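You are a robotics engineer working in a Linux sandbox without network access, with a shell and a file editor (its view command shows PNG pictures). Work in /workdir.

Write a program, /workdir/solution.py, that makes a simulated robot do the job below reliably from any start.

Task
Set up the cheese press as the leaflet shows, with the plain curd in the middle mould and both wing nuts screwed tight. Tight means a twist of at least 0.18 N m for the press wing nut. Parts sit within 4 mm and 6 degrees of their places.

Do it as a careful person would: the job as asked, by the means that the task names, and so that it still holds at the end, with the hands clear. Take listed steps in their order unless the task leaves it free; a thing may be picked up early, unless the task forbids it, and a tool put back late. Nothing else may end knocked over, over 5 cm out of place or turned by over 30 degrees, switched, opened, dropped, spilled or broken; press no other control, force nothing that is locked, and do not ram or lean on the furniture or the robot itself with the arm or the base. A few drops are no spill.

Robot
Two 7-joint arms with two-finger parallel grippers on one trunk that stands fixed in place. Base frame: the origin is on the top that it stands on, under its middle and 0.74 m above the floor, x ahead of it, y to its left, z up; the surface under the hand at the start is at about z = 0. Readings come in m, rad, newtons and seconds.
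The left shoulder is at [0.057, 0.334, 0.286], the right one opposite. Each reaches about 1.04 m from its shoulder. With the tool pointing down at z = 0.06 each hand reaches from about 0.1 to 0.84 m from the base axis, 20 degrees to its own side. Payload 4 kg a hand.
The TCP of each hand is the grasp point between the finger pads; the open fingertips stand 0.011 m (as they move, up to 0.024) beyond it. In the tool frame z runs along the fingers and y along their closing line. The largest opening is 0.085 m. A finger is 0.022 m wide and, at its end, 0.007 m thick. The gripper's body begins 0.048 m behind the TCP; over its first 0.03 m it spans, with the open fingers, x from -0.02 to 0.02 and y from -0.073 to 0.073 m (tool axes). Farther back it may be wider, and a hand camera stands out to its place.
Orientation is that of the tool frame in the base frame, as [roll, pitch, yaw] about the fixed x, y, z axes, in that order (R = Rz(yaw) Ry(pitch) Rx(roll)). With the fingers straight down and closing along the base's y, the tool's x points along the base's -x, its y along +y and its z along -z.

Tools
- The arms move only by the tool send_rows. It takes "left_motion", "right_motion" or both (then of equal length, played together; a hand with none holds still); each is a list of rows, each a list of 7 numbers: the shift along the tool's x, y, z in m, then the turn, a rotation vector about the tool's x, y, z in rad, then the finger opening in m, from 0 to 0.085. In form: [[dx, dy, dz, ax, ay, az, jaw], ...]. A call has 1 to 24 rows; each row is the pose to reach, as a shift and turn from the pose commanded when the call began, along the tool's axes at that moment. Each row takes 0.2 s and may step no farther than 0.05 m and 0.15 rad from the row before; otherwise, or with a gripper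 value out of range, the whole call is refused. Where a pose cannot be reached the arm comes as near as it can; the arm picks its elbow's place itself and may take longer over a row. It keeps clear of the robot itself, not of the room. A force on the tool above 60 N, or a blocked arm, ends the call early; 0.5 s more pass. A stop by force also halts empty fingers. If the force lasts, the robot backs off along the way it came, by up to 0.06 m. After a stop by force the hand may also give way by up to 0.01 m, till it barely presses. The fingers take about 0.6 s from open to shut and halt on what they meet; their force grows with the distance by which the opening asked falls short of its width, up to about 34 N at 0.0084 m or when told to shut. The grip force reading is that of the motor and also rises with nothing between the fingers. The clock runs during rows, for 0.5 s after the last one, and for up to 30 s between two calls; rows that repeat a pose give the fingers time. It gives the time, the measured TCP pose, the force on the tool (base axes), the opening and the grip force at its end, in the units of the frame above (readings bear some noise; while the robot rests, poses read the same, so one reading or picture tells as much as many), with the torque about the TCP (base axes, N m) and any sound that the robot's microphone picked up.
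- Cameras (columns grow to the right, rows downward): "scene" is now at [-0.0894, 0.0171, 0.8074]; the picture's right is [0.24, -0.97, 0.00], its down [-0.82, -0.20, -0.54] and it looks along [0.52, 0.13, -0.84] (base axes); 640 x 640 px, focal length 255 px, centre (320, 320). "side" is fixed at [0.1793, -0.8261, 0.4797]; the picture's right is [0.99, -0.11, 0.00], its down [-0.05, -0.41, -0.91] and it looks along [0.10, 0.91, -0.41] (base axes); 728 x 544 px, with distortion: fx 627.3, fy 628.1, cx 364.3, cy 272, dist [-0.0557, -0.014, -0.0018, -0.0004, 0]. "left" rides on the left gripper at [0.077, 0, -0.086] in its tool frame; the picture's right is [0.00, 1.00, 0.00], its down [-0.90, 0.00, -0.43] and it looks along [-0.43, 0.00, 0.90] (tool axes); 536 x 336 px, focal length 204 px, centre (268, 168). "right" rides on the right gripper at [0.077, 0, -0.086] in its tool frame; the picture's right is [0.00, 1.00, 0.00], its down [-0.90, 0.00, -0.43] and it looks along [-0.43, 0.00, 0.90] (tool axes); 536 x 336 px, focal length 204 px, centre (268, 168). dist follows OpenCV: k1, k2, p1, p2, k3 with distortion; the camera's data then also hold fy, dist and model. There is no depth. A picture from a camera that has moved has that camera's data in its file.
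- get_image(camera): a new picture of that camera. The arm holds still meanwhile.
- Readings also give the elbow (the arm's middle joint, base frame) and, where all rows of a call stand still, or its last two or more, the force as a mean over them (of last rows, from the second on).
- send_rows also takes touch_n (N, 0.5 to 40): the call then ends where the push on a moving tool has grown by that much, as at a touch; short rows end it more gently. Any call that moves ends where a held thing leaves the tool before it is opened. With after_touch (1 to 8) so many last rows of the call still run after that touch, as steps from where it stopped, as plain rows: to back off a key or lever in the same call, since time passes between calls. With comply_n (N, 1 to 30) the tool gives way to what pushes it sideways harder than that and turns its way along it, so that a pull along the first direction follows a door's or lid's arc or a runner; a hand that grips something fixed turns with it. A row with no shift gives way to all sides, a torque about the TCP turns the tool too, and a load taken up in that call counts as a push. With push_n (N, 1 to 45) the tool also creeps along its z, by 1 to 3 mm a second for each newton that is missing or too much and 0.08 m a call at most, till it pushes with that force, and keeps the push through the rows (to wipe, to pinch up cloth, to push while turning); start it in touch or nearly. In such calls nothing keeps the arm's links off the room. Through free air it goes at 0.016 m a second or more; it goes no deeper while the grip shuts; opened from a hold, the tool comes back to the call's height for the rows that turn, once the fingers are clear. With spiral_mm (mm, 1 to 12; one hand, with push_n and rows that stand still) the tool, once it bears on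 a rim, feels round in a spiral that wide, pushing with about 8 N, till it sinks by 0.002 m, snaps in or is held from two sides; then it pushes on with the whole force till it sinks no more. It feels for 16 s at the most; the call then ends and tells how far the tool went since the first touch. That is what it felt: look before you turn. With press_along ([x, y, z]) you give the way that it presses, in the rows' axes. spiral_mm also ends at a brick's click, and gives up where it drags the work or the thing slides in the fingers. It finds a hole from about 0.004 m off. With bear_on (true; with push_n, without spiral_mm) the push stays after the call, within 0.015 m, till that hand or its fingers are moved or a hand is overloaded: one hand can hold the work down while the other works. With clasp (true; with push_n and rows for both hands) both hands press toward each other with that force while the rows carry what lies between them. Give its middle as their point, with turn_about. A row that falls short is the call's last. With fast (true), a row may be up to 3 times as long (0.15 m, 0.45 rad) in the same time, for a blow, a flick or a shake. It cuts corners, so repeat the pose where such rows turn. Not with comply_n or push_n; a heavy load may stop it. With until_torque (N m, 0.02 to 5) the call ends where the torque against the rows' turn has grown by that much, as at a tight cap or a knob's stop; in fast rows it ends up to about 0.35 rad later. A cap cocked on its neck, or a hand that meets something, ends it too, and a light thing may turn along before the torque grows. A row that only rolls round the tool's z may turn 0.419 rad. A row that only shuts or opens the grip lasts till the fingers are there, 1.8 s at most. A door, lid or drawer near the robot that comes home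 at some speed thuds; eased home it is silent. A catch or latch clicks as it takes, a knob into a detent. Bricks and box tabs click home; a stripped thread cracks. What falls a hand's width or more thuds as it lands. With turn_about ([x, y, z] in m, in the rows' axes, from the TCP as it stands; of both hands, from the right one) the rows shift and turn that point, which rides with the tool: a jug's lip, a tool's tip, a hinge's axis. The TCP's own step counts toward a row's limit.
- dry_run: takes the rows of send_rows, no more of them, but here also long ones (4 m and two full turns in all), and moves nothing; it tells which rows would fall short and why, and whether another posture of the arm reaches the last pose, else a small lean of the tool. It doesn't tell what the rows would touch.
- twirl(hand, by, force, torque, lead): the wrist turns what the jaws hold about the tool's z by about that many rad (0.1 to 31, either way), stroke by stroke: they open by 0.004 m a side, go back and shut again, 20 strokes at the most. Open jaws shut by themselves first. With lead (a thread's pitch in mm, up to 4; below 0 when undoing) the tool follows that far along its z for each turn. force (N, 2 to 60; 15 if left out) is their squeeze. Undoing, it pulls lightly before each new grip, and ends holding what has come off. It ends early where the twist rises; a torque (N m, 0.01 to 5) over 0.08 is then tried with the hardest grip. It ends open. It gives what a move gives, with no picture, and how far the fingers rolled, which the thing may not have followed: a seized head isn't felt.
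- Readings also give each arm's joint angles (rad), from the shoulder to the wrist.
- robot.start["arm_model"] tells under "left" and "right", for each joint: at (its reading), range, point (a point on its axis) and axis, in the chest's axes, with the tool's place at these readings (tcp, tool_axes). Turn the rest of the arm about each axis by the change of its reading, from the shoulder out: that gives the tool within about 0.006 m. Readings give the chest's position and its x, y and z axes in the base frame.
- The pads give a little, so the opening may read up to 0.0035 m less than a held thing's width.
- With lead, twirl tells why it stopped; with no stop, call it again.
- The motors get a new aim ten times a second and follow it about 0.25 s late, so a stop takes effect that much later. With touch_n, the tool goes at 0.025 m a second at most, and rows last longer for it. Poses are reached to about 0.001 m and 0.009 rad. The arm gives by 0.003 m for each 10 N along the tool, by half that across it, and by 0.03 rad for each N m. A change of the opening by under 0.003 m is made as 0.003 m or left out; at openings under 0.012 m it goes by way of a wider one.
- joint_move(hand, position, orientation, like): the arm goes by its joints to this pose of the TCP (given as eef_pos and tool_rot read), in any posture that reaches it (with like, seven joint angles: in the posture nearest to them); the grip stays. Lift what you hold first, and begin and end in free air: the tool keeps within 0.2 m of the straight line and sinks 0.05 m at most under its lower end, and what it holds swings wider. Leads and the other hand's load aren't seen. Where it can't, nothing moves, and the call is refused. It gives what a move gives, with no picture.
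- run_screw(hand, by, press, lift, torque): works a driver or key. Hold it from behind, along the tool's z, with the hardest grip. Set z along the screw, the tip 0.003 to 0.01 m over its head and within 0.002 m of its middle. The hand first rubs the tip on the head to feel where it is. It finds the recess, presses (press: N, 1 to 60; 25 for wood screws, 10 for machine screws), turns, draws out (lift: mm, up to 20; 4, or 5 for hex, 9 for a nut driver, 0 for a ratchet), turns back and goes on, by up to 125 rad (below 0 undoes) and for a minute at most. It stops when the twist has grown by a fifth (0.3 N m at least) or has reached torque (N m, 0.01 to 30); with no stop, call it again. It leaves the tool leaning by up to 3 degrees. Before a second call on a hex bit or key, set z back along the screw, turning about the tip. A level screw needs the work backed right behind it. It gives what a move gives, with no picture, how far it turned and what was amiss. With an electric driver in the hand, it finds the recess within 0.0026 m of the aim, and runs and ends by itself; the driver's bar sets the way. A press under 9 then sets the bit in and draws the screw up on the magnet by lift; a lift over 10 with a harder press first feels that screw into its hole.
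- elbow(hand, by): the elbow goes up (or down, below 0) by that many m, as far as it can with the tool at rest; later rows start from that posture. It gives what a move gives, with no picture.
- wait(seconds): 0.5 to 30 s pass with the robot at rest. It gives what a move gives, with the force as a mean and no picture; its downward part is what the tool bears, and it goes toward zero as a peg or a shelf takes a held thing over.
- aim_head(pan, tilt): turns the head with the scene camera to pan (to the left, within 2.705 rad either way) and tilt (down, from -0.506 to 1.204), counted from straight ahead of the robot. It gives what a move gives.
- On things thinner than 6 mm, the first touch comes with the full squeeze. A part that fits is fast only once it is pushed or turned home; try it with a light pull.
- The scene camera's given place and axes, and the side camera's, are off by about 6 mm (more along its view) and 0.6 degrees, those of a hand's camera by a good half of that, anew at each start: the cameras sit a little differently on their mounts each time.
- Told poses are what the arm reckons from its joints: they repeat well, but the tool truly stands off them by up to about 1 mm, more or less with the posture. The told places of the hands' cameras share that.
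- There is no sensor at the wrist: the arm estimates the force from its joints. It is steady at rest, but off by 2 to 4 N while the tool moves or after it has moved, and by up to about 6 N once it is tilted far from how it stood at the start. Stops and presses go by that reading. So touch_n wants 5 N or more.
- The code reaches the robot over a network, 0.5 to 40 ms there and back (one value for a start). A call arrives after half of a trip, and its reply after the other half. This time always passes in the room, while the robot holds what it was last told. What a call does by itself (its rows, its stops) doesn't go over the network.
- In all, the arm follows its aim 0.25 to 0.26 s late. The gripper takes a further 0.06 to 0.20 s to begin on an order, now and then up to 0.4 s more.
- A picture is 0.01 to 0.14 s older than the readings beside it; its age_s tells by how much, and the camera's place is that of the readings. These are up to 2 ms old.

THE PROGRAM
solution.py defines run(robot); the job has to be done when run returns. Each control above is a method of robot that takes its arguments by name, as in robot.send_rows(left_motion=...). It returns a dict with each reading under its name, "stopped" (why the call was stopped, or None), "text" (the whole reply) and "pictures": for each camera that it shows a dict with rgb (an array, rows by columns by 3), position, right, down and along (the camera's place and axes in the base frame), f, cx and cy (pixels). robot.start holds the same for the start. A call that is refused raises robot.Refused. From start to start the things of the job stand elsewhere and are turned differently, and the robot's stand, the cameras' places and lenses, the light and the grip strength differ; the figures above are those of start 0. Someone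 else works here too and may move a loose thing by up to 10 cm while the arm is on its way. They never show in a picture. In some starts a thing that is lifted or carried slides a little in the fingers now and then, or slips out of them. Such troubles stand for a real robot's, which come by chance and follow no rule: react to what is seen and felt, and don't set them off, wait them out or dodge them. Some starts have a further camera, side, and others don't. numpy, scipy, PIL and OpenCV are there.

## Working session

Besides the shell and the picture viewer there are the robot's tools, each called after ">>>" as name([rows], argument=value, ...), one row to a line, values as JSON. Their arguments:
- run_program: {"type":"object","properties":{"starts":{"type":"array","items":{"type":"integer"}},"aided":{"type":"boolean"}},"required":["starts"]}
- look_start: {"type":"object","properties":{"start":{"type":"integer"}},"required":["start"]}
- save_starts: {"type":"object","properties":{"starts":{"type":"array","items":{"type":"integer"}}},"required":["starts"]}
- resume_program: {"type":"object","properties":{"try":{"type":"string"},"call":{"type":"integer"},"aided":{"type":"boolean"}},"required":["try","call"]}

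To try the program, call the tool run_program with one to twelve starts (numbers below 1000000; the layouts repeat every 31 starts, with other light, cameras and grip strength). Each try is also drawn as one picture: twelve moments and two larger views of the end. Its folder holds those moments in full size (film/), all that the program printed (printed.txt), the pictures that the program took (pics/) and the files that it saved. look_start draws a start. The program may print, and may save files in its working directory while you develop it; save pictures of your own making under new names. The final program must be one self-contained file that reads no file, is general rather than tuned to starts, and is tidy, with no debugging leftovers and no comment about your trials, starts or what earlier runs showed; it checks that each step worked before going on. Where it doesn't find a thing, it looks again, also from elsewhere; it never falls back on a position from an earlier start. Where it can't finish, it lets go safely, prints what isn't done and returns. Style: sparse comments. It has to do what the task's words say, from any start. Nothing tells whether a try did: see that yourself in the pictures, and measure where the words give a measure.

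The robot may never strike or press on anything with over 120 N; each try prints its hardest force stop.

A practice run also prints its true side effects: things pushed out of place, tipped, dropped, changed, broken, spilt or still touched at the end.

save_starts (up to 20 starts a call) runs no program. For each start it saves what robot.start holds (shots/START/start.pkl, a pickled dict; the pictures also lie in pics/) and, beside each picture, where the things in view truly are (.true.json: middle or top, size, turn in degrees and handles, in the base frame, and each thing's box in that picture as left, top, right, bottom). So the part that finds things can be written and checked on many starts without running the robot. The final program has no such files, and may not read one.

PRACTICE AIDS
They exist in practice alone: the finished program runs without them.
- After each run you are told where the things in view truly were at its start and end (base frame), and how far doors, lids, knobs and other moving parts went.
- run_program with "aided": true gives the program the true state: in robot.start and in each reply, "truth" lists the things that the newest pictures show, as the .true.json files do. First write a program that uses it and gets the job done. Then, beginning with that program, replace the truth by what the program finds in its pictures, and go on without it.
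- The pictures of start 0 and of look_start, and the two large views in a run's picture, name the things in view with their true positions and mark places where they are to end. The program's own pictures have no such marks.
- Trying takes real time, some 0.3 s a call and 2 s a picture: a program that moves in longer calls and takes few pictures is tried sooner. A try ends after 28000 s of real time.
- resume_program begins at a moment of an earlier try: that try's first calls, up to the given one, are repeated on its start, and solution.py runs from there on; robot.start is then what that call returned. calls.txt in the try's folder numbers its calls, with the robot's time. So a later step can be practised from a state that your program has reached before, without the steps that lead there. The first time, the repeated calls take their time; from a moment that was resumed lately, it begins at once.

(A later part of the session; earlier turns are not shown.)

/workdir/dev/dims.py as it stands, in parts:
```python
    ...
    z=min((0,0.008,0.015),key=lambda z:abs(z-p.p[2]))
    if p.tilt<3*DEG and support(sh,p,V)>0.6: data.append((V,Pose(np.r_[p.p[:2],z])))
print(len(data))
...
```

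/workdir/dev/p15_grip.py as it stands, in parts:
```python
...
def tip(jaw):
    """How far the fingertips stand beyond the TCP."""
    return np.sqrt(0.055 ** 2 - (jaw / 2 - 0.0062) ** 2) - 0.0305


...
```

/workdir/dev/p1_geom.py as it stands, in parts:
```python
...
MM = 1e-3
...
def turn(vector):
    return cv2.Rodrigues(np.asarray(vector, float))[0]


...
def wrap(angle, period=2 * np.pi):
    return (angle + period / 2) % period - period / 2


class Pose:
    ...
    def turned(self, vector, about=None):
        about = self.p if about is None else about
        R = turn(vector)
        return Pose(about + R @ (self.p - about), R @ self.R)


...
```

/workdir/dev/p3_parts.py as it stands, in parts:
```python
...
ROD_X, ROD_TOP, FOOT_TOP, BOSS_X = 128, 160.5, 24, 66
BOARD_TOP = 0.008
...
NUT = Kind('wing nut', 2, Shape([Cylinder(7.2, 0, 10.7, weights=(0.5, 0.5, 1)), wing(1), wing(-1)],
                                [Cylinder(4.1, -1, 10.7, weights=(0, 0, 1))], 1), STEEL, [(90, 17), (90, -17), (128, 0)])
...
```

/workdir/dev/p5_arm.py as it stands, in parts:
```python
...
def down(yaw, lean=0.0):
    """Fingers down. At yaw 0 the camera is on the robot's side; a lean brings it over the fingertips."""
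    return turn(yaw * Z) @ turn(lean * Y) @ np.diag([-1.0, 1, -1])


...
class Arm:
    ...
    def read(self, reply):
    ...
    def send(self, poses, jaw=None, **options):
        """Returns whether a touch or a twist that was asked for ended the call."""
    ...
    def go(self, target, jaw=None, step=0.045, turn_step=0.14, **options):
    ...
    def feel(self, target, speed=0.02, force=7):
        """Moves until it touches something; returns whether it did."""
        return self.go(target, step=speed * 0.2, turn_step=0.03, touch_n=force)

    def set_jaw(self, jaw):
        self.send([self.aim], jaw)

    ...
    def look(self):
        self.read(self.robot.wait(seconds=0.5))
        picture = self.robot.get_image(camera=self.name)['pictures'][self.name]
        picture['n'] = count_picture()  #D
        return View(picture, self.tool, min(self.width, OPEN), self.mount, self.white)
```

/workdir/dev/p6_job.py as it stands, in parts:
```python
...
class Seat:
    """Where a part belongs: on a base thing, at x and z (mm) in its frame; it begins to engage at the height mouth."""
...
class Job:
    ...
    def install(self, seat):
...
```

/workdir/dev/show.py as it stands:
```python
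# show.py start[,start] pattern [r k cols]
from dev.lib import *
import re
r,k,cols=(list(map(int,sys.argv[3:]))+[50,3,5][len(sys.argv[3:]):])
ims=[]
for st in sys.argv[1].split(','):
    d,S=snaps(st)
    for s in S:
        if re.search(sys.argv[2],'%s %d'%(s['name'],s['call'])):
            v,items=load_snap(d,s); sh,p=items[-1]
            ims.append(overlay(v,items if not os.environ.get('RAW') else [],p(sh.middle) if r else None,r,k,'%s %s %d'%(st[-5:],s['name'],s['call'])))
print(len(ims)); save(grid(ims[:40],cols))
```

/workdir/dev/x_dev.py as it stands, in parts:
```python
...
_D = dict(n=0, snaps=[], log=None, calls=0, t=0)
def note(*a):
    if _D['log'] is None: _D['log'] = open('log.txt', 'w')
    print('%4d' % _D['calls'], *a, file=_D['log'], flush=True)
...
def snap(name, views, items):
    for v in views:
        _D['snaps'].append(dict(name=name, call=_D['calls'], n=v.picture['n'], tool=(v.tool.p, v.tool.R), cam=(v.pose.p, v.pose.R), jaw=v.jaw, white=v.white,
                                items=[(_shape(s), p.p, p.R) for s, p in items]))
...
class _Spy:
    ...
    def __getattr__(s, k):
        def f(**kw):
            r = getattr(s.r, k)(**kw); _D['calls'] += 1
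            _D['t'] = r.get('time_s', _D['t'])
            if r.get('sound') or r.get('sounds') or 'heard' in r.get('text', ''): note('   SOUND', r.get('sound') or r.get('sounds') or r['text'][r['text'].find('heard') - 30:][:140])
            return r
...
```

View /workdir/pics/a.png

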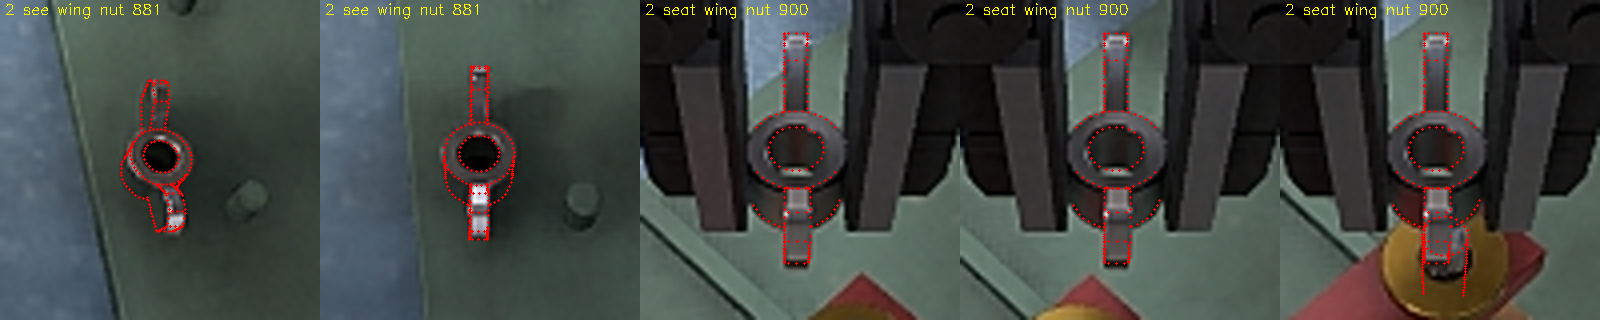

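```bash
cd /workdir && tail -3 runs/019_start2/calls.txt; head -3 runs/019_start2/calls.txt; cat > dev/x_nut.py <<'E'

def roll(arm, angle, step, **o):
    n = int(np.ceil(abs(angle) / step)); hit = False
    poses = [arm.aim * Pose(R=turn(Z * angle * (k + 1) / n)) for k in range(n)]
    for k in range(0, n, 24):
        if arm.send(poses[k:k + 24], **o): return True
    return False
def st(arm, tag):
    note(tag, 'p', (arm.tool.p - _D['p0']) / MM, 'q7 %.2f' % arm.joints[6], 'F', arm.force, 'T', arm.torque, 'w %.1f' % (arm.width / MM), arm.squeeze)
def _assemble(self):
    try: self.install(Seat(NUT, self.foot, ROD_X, 151.5, ROD_TOP))
    except SystemExit: pass
    arm = [a for a in self.arms if a.held][0]
    _D['p0'] = arm.tool.p - Z * 0.003; st(arm, 'above')
    top = arm.aim
    roll(arm, -1.5, 0.4); st(arm, 'back')
    arm.feel(arm.aim + Z * -0.009, 0.005, 5); st(arm, 'felt')
    for k in range(4):
        roll(arm, 1.0, 0.15, push_n=5); st(arm, 'turn'); 
    note(arm.text[:400])
    snap('nut', [arm.look()], [(NUT.shape, arm.tool * arm.grip)])
    t = arm.feel(arm.aim + Z * 0.004, 0.004, 5); st(arm, 'pull %s' % t)
    snap('nut', [arm.look()], [(NUT.shape, arm.tool * arm.grip)])
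Job.assemble = _assemble
E
sed -i "s/or 'heard' in r.get('text', '')/or ' heard' in r.get('text', '')/" dev/x_dev.py; grep -n "SOUND" dev/x_dev.py | cut -c1-80; R=017_start2/state871.pkl ./mk dev/x_dev.py dev/x_nut.py
```

```text
901 1143.4 s send_rows
902 1144.3 s send_rows
903 1145.2 s send_rows
1 0.8 s send_rows
2 5.7 s send_rows
3 10.4 s send_rows
52:            if r.get('sound') or r.get('sounds') or ' heard' in r.get('text',
1325 solution.py
```

>>> resume_program(try="017_start2", call=871)

```text
start 2: the program ran to its end; ended at 1159 s after 42 calls; force stops 0; side effects: press nut0 is still touched; picture: runs/020_start2/film.png
truly, at the start (base frame, m): cheese press foot middle [0.38, 0.0, 0.088], turned -90.0 degrees; whey pan middle [0.495, 0.275, 0.014], turned -90.0 degrees; draining plate middle [0.405, 0.29, 0.016], turned -90.0 degrees; cheese mould middle [0.495, -0.21, 0.03], turned -90.0 degrees; chilli curd middle [0.415, -0.295, 0.021], turned -90.0 degrees; cheese follower middle [0.484, -0.009, 0.024], turned -43.0 degrees; cheese mould middle [0.495, -0.295, 0.03], turned -90.0 degrees; plain curd middle [0.415, -0.38, 0.021], turned -90.0 degrees; cheese follower middle [0.335, -0.295, 0.024], turned -90.0 degrees; cheese mould middle [0.487, -0.427, 0.03], turned 77.0 degrees; herb curd middle [0.352, -0.221, 0.021], turned 88.0 degrees; cheese follower middle [0.322, -0.418, 0.024], turned 52.0 degrees; wooden press bar middle [0.312, 0.27, 0.025], turned -90.0 degrees; red press bar middle [0.252, 0.27, 0.022], turned -90.0 degrees; press spring middle [0.123, 0.028, 0.012], turned -29.0 degrees; brass press washer middle [0.255, -0.196, 0.017], turned -90.0 degrees
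truly, at the end (base frame, m): cheese press foot middle [0.381, -0.001, 0.088], turned -90.0 degrees; whey pan middle [0.381, 0.0, 0.038], turned -90.0 degrees; draining plate middle [0.382, 0.002, 0.044], turned -90.0 degrees; cheese mould middle [0.382, 0.069, 0.069], turned -31.0 degrees; cheese follower middle [0.382, 0.069, 0.094], turned -29.0 degrees; cheese mould middle [0.382, 0.002, 0.069], turned -45.0 degrees; cheese follower middle [0.382, 0.002, 0.094], turned -45.0 degrees; cheese mould middle [0.383, -0.064, 0.069], turned 152.0 degrees; cheese follower middle [0.383, -0.065, 0.094], turned 112.0 degrees; wooden press bar middle [0.381, 0.0, 0.117], turned -89.0 degrees; red press bar middle [0.381, -0.002, 0.152], turned -89.0 degrees; brass press washer middle [0.38, 0.128, 0.158], turned -65.0 degrees; press spring middle [0.38, 0.126, 0.136], turned -159.0 degrees; brass press washer middle [0.255, -0.257, 0.017], turned -90.0 degrees; press wing nut middle [0.38, 0.127, 0.175], turned 14.0 degrees; press wing nut middle [0.255, -0.121, 0.017], turned 0.0 degrees
```

```bash
cd /workdir; ./lg 2 grip 100 400; grep -h -A6 SOUND runs/017_start3/log.txt | head -12 | cut -c1-200
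```

```text
 889   grip 15.6 [ 0.39 -0.64  3.97] F 19.9
 901   in hand 0.56 0.55 [-0.36  0.03 -0.81 -0.02  0.65  0.  ] [-7.64 -0.05 10.    0.04  4.93 -0.23] w 15.6
 901   seat [ 0.84  0.46 -0.28] -0.00 support [0.58 0.51 0.3 ]
 902    settle 0 [0.02 0.11 0.64 0.02 0.11 0.64]
 902 above p [0. 0. 3.] q7 0.67 F [-0.4 -0.8  1.1] T [ 0.14  0.03 -0.08] w 15.6 20.6
 903 back p [ 0.1 -0.4  2.5] q7 -0.17 F [ 0.4 -1.5  0.5] T [ 0.17  0.16 -0.11] w 15.6 20.1
 904    stop touch [ 1.  -1.6  1.1] [ 0.21  0.29 -0.11]
 904 felt p [-0.1 -0.3 -0.1] q7 -0.17 F [ 1.  -1.6  1.1] T [ 0.21  0.29 -0.11] w 15.6 19.5
 905 turn p [ 0.4  0.6 -1.5] q7 0.68 F [0.2 1.3 4.2] T [ 0.05 -0.04 -0.19] w 14.4 18.4
 906 turn p [-0.8 -0.9 -1.9] q7 1.50 F [-2.6 -1.3  5.1] T [ 0.08  0.13 -0.21] w 14.4 18.4
 907 turn p [-2.5 -0.5 -2. ] q7 2.32 F [-3.8 -0.6  4.5] T [ 0.    0.19 -0.18] w 14.4 18.8
 908 turn p [-2.8  0.9 -2.5] q7 3.08 F [-3.5  2.3  1.4] T [ 0.07  0.2  -0.13] w 14.4 18.6
 908 time_s: 1155.4
left_eef_pos: [0.3787, 0.1269, 0.1955]
left_tool_rot: [3.135, -0.017, 2.995]
left_force: [-3.5, 2.3, 1.4]
left_ft_torque: [0.07, 0.2, -0.13]
left_grip_width: 0.0144
left_finger_force: 18.6
left_joint angles: [-2.1, -0.38, -2.426, 1.864, -0.286, 1.023, 3.082]
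left_elbow: [0.126, 0.184, 0.675]
right_eef_pos: [0.3299, -0.5598, 0.3404]
right_tool_rot: [3.136, 0.0, 1.742]
right_force: [1
 911    stop touch [-1.5  0.8  0.7] [ 0.01  0.07 -0.23]
 911 pull True p [-2.6  0.8 -2.5] q7 3.07 F [-1.5  0.8  0.7] T [ 0.01  0.07 -0.23] w 14.4 18.7
 913 end t 1159.3
```

```bash
cd /workdir && ./lg 2 '==' 8; python - <<'E'
s=open('/workdir/dev/x_nut.py').read()
s=s[:s.index("    top = arm.aim")]+'''    axis = (arm.tool * arm.grip).p; top = arm.aim; note('grip', arm.grip.p / MM)
    def spin(angle, step, **o):
        n = int(np.ceil(abs(angle) / step))
        return arm.send([arm.aim.turned(-Z * angle * (k + 1) / n, axis) for k in range(n)], **o)
    spin(-1.5, 0.14); st(arm, 'back')
    arm.feel(arm.aim + Z * -0.009, 0.005, 5); st(arm, 'felt')
    spin(np.pi, 0.14, push_n=5); st(arm, 'turn')
    t = arm.feel(arm.aim + Z * 0.004, 0.004, 5); st(arm, 'pull %s' % t)
    yaw = np.arctan2(-arm.tool.R[1, 0], -arm.tool.R[0, 0])
    z = BOARD_TOP + 0.1535 + tip(0.0144)
    at = lambda a: Pose(np.r_[axis[:2], z], down(a))
    arm.held = None
    limit = 0.12
    for k in range(30):
        arm.set_jaw(0.048)
        arm.go(at(yaw)); roll(arm, -np.pi, 0.4); arm.go(at(yaw + np.pi))
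        if k % 4 == 0: snap('nut', [arm.look()], [(NUT.shape, Pose(np.r_[axis[:2], 0.16], turn(yaw * Z)))])
        arm.set_jaw(0.004); st(arm, 'shut')
        t = roll(arm, np.pi, 0.14, until_torque=limit); st(arm, '  turned %s %.2f' % (t, limit))
        y = np.arctan2(-arm.tool.R[1, 0], -arm.tool.R[0, 0]); note('     by %.2f' % ((yaw + np.pi - y + 0.5) % (2 * np.pi) - 0.5))
        if t: limit += 0.08
        yaw = yaw + wrap(y - yaw, np.pi)
        arm.set_jaw(0.048); arm.aim = arm.tool
        arm.go(at(y)); roll(arm, wrap(y - yaw), 0.4)
        if limit > 0.7: break
Job.assemble = _assemble
'''
open('/workdir/dev/x_nut.py','w').write(s)
E
R=017_start2/state871.pkl ./mk dev/x_dev.py dev/x_nut.py
```

```text
 871 == wing nut [128.    0.  151.5]
 871   plan left cost 1.1 lean 0 [ 0.66  2.13  0.5  -0.01] [ 0.39  1.91  0.96 -0.11]
 881   seen wing nut 0.54 moved [-0.25  0.23 -0.31] z 7.8 tilt 0.0
 881   there 0.54
 886   there 0.53
 887    stop touch [-0.3 -0.1  0.9] [-0.03  0.01 -0.16]
 887   touched short [ 0.49 -0.84  1.67]
 889   grip 15.6 [ 0.39 -0.64  3.97] F 19.9
1341 solution.py
```

>>> resume_program(try="017_start2", call=871)

```text
start 2: the program ran to its end; ended at 1520 s after 245 calls; force stops 0; side effects: press nut0 is still touched; picture: runs/021_start2/film.png
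truly, at the start (base frame, m): cheese press foot middle [0.38, 0.0, 0.088], turned -90.0 degrees; whey pan middle [0.495, 0.275, 0.014], turned -90.0 degrees; draining plate middle [0.405, 0.29, 0.016], turned -90.0 degrees; cheese mould middle [0.495, -0.21, 0.03], turned -90.0 degrees; chilli curd middle [0.415, -0.295, 0.021], turned -90.0 degrees; cheese follower middle [0.484, -0.009, 0.024], turned -43.0 degrees; cheese mould middle [0.495, -0.295, 0.03], turned -90.0 degrees; plain curd middle [0.415, -0.38, 0.021], turned -90.0 degrees; cheese follower middle [0.335, -0.295, 0.024], turned -90.0 degrees; cheese mould middle [0.487, -0.427, 0.03], turned 77.0 degrees; herb curd middle [0.352, -0.221, 0.021], turned 88.0 degrees; cheese follower middle [0.322, -0.418, 0.024], turned 52.0 degrees; wooden press bar middle [0.312, 0.27, 0.025], turned -90.0 degrees; red press bar middle [0.252, 0.27, 0.022], turned -90.0 degrees; press spring middle [0.123, 0.028, 0.012], turned -29.0 degrees; brass press washer middle [0.255, -0.196, 0.017], turned -90.0 degrees
truly, at the end (base frame, m): cheese press foot middle [0.385, 0.0, 0.088], turned -91.0 degrees; whey pan middle [0.385, 0.001, 0.038], turned -91.0 degrees; draining plate middle [0.386, 0.002, 0.044], turned -91.0 degrees; cheese mould middle [0.387, 0.068, 0.069], turned -31.0 degrees; cheese follower middle [0.388, 0.067, 0.094], turned -30.0 degrees; cheese mould middle [0.386, 0.002, 0.069], turned -46.0 degrees; cheese follower middle [0.387, 0.002, 0.094], turned -47.0 degrees; cheese mould middle [0.386, -0.064, 0.069], turned 151.0 degrees; cheese follower middle [0.386, -0.065, 0.094], turned 110.0 degrees; wooden press bar middle [0.385, 0.0, 0.124], turned -92.0 degrees; red press bar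 middle [0.385, 0.001, 0.159], turned -92.0 degrees; brass press washer middle [0.388, 0.129, 0.153], turned -65.0 degrees; press spring middle [0.389, 0.128, 0.131], turned -160.0 degrees; brass press washer middle [0.255, -0.256, 0.017], turned -90.0 degrees; press wing nut middle [0.388, 0.128, 0.165], turned 68.0 degrees; press wing nut middle [0.255, -0.12, 0.017], turned 0.0 degrees
```

```bash
cd /workdir; ./lg 2 above 120 150 | grep -v 'stop touch'
```

```text
 903 above p [0. 0. 3.] q7 0.66 F [ 0.6 -1.7  0.9] T [ 0.23  0.22 -0.18] w 15.6 20.1
 903 grip [ 0.12  0.06 26.64]
 904 back p [0.4 0.3 3.5] q7 -0.57 F [-0.8 -0.1 -0.3] T [-0.01 -0.07 -0.23] w 15.6 19.4
 905 felt p [-0.9  0.4  0.2] q7 -0.56 F [-3.5  0.8  1.4] T [-0.13 -0.09 -0.11] w 14.4 18.2
 906 turn p [-1.   0.2 -0.5] q7 2.13 F [-4.1  0.9  4.1] T [ 0.02  0.42 -0.08] w 14.4 18.1
 907 pull True p [-0.9  0.2 -0.5] q7 2.13 F [-1.8  0.5  1.2] T [ 0.01  0.32 -0.09] w 14.4 17.8
 914 shut p [-0.6  1.  -8. ] q7 -0.12 F [-2.6  2.3  2.7] T [ 0.06  0.06 -0.23] w 14.4 20.7
 915    stop stopped in row 3 (left hand): the torque grew by the amount asked; the commanded pose is now the measured one [0.9 0.2 1. ] [ 0.14  0.21 
 915   turned True 0.12 p [-0.7  0.9 -8.1] q7 0.07 F [0.9 0.2 1. ] T [ 0.14  0.21 -0.23] w 14.4 20.7
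 915      by 0.23
 924 shut p [-0.7  0.9 -8.4] q7 -0.21 F [-2.3  2.4  0.8] T [ 0.07 -0.14 -0.21] w 14.4 20.4
 925   turned False 0.20 p [-0.8  0.5 -8.8] q7 2.44 F [-0.6 -1.   0.4] T [ 0.09 -0.09 -0.21] w 14.4 20.9
 925      by 3.14
 932 shut p [-0.4  1.  -8.4] q7 0.07 F [-1.   1.3  1.6] T [ 0.12  0.12 -0.27] w 14.4 19.7
 933    stop stopped in row 7 (left hand): the torque grew by the amount asked; the commanded pose is now the measured one [ 0.6 -0.2  0.7] [ 0.07  0.
 933   turned True 0.20 p [-0.4  0.6 -8.5] q7 0.75 F [ 0.6 -0.2  0.7] T [ 0.07  0.1  -0.18] w 14.4 18.1
 933      by 0.77
 942 shut p [-0.2  0.5 -8.2] q7 0.44 F [ 0.4 -1.4  0.6] T [ 0.1   0.21 -0.17] w 14.4 19.5
 943   turned False 0.28 p [-1.   0.4 -8.7] q7 3.07 F [-2.1 -0.8  0.4] T [-0.04  0.15 -0.22] w 14.4 19.3
 943      by 3.15
 952 shut p [-0.5  0.6 -8.8] q7 0.89 F [0.3 2.3 0.6] T [ 0.02  0.05 -0.14] w 14.4 19.6
 953   turned False 0.28 p [-1.   0.4 -9. ] q7 3.05 F [-0.1 -2.  -0.2] T [ 0.1   0.15 -0.16] w 14.4 18.7
 953      by 3.14
 960 shut p [-0.1  0.7 -7.9] q7 0.87 F [-0.2  1.7  1.2] T [ 0.25 -0.08 -0.16] w 14.4 19.1
 961   turned False 0.28 p [-1.2  0.5 -8. ] q7 3.06 F [-3.7 -1.5  0.7] T [ 0.13 -0.08 -0.22] w 14.4 18.8
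 961      by 3.15
 968 shut p [-0.9  1.  -8.5] q7 0.87 F [-0.9 -2.2  1.2] T [ 0.19 -0.09 -0.29] w 14.4 21.2
 969   turned False 0.28 p [-0.4  0.2 -8.7] q7 3.06 F [-1.3 -3.9  0.7] T [ 0.04 -0.09 -0.17] w 14.4 20.6
 969      by 3.14
 976 shut p [-0.2  0.9 -7.7] q7 0.87 F [ 0.2  2.1 -0.7] T [ 0.1  -0.01 -0.18] w 14.4 18.7
 977   turned False 0.28 p [-0.9  0.3 -7.9] q7 3.05 F [-1.6 -1.2  0.2] T [ 0.02 -0.1  -0.34] w 14.4 19.3
 977      by 3.14
 986 shut p [ 0.   0.7 -7.7] q7 0.87 F [ 0.6  2.1 -0.3] T [ 0.04 -0.06 -0.24] w 14.4 20.6
 987   turned False 0.28 p [-1.2  0.2 -8. ] q7 3.07 F [-3.6  0.9  1.2] T [ 0.03  0.02 -0.24] w 14.4 21.2
 987      by 3.14
 994 shut p [ 0.1  0.4 -8.3] q7 0.87 F [-1.6  2.2  0.6] T [-0.02 -0.09 -0.29] w 14.4 20.7
 995   turned False 0.28 p [-1.5  0.4 -8.7] q7 3.06 F [-2.1  1.2  1.2] T [-0.13  0.31 -0.25] w 14.4 21.1
 995      by 3.14
1002 shut p [-0.2  0.6 -8.2] q7 0.89 F [0.  1.7 0.4] T [-0.06 -0.02 -0.19] w 14.4 20.3
1003   turned False 0.28 p [-0.7  0.4 -8.5] q7 3.07 F [-1.6 -4.   0.4] T [ 0.09 -0.17 -0.22] w 14.4 20.1
1003      by 3.14
1010 shut p [-0.5  0.8 -8.2] q7 0.89 F [0.7 2.1 0.5] T [ 0.12 -0.01 -0.11] w 14.4 21.0
1011   turned False 0.28 p [-0.7  0.1 -8.5] q7 3.06 F [-0.6 -1.8  0.2] T [ 0.04  0.07 -0.28] w 14.4 21.5
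1011      by 3.14
1020 shut p [ 0.3  0.4 -8. ] q7 0.89 F [0.5 3.2 0.7] T [-0.13 -0.1  -0.33] w 14.4 19.9
1021   turned False 0.28 p [-1.5  0.3 -8. ] q7 3.06 F [-3.5  0.7  1.4] T [ 0.14 -0.06 -0.14] w 14.4 19.7
1021      by 3.14
1028 shut p [-0.1  0.7 -7.8] q7 0.87 F [-0.1  1.9  1.4] T [ 0.18 -0.13 -0.29] w 14.4 21.2
1029   turned False 0.28 p [-1.   0.4 -8.4] q7 3.07 F [ 1.5 -1.1 -0.6] T [ 0.2   0.17 -0.23] w 14.4 20.6
1029      by 3.14
1036 shut p [-0.3  0.5 -7.8] q7 0.87 F [-0.3  1.6  1.1] T [ 0.   -0.05 -0.17] w 14.4 20.8
1037   turned False 0.28 p [-1.1  0.1 -8.4] q7 3.06 F [-2.3  0.5  0.8] T [ 0.05  0.14 -0.16] w 14.4 20.2
1037      by 3.14
1044 shut p [-0.2  0.4 -8. ] q7 0.89 F [ 0.7  2.4 -0.4] T [-0.04  0.05 -0.2 ] w 14.4 20.6
1045   turned False 0.28 p [-1.1  0.1 -8.5] q7 3.05 F [-0.3 -1.6  1.3] T [ 0.07 -0.03 -0.25] w 14.4 21.0
1045      by 3.14
1054 shut p [ 0.2  0.6 -8.4] q7 0.87 F [ 0.3 -0.1  0.5] T [ 0.17  0.05 -0.19] w 14.4 20.6
1055   turned False 0.28 p [-1.1  0.3 -8.6] q7 3.05 F [-1.8 -0.1  1. ] T [-0.07  0.28 -0.11] w 14.4 20.9
1055      by 3.15
1062 shut p [-0.1  0.7 -8.1] q7 0.87 F [1.1 0.5 1.5] T [ 0.    0.13 -0.28] w 14.4 18.8
1063    stop stopped in row 23 (left hand): the torque grew by the amount asked; the commanded pose is now the measured one [ 0.   0.2 -0.2] [-0.06  0
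1063   turned True 0.28 p [-0.4  0.2 -8.4] q7 3.05 F [ 0.   0.2 -0.2] T [-0.06  0.11 -0.04] w 14.8 19.6
1063      by 3.04
1070 shut p [-0.6  0.6 -8.1] q7 0.76 F [1.8 1.1 0.5] T [ 0.    0.35 -0.03] w 14.8 21.3
1071    stop stopped in row 2 (left hand): the torque grew by the amount asked; the commanded pose is now the measured one [1.3 0.7 1. ] [0.02 0.2  0.
1071   turned True 0.36 p [-0.6  0.6 -8.2] q7 0.78 F [1.3 0.7 1. ] T [0.02 0.2  0.22] w 15.6 20.5
1071      by 0.03
1080 shut p [-0.5  0.3 -8.2] q7 0.37 F [-0.2  0.8  0.6] T [-0.02 -0.03  0.18] w 15.2 20.5
1081    stop stopped in row 3 (left hand): the torque grew by the amount asked; the commanded pose is now the measured one [0.1 0.2 1. ] [-0.11  0.07 
1081   turned True 0.44 p [-0.3  0.3 -8.3] q7 0.43 F [0.1 0.2 1. ] T [-0.11  0.07  0.38] w 17.5 20.8
1081      by 0.07
1092 shut p [-0.9  0.2 -8. ] q7 0.41 F [0.3 0.2 0.9] T [-0.18 -0.01  0.34] w 16.8 20.8
1093    stop stopped in row 3 (left hand): the torque grew by the amount asked; the commanded pose is now the measured one [ 0.  -2.1  0.3] [0.22 0.16
1093   turned True 0.52 p [-0.4  0.3 -8.3] q7 0.57 F [ 0.  -2.1  0.3] T [0.22 0.16 0.47] w 24.1 20.8
1093      by 0.18
1102 shut p [-0.7  0.1 -8.3] q7 0.56 F [-0.2  1.   1. ] T [ 0.12 -0.02  0.46] w 23.1 21.1
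1103    stop stopped in row 3 (left hand): the torque grew by the amount asked; the commanded pose is now the measured one [-6.8  1.1  2.7] [-0.1   0.
1103   turned True 0.60 p [-4.  -0.2 -9. ] q7 0.62 F [-6.8  1.1  2.7] T [-0.1   0.14  0.41] w 25.2 20.3
1103      by 0.06
1112 shut p [-0.6  0.3 -7.7] q7 0.59 F [ 0.3 -0.4  1.8] T [-0.06  0.14  0.59] w 25.2 20.9
1113    stop stopped in row 3 (left hand): the torque grew by the amount asked; the commanded pose is now the measured one [-2.9  0.8 -0.1] [ 0.11 -0.
1113   turned True 0.68 p [-0.7  1.2 -8.5] q7 0.65 F [-2.9  0.8 -0.1] T [ 0.11 -0.09  0.19] w 22.7 20.7
1113      by 0.04
1116 end t 1520.2
```

```bash
cd /workdir && sed -i 's/if p.tilt<3\*DEG and support(sh,p,V)>0.6/if p.tilt<3*DEG and support(sh,p,V)>0.45/' dev/dims.py && (./py dev/dims.py washer 017_start2,017_start10 & ./py dev/dims.py spring 017_start2,017_start10 & wait); ./py dev/show.py 017_start2,017_start10 '(see|placed) spring' 30 4 8
```

```text
4
[12.    4.45  4.  ] -0.722412902204128
[12.    4.45  2.2 ] -0.7703003968552413
5
[ 8.5  5.2 24. ] -0.5056428571564331
[ 7.9   5.2  23.85] -0.5957039800494143
14
```

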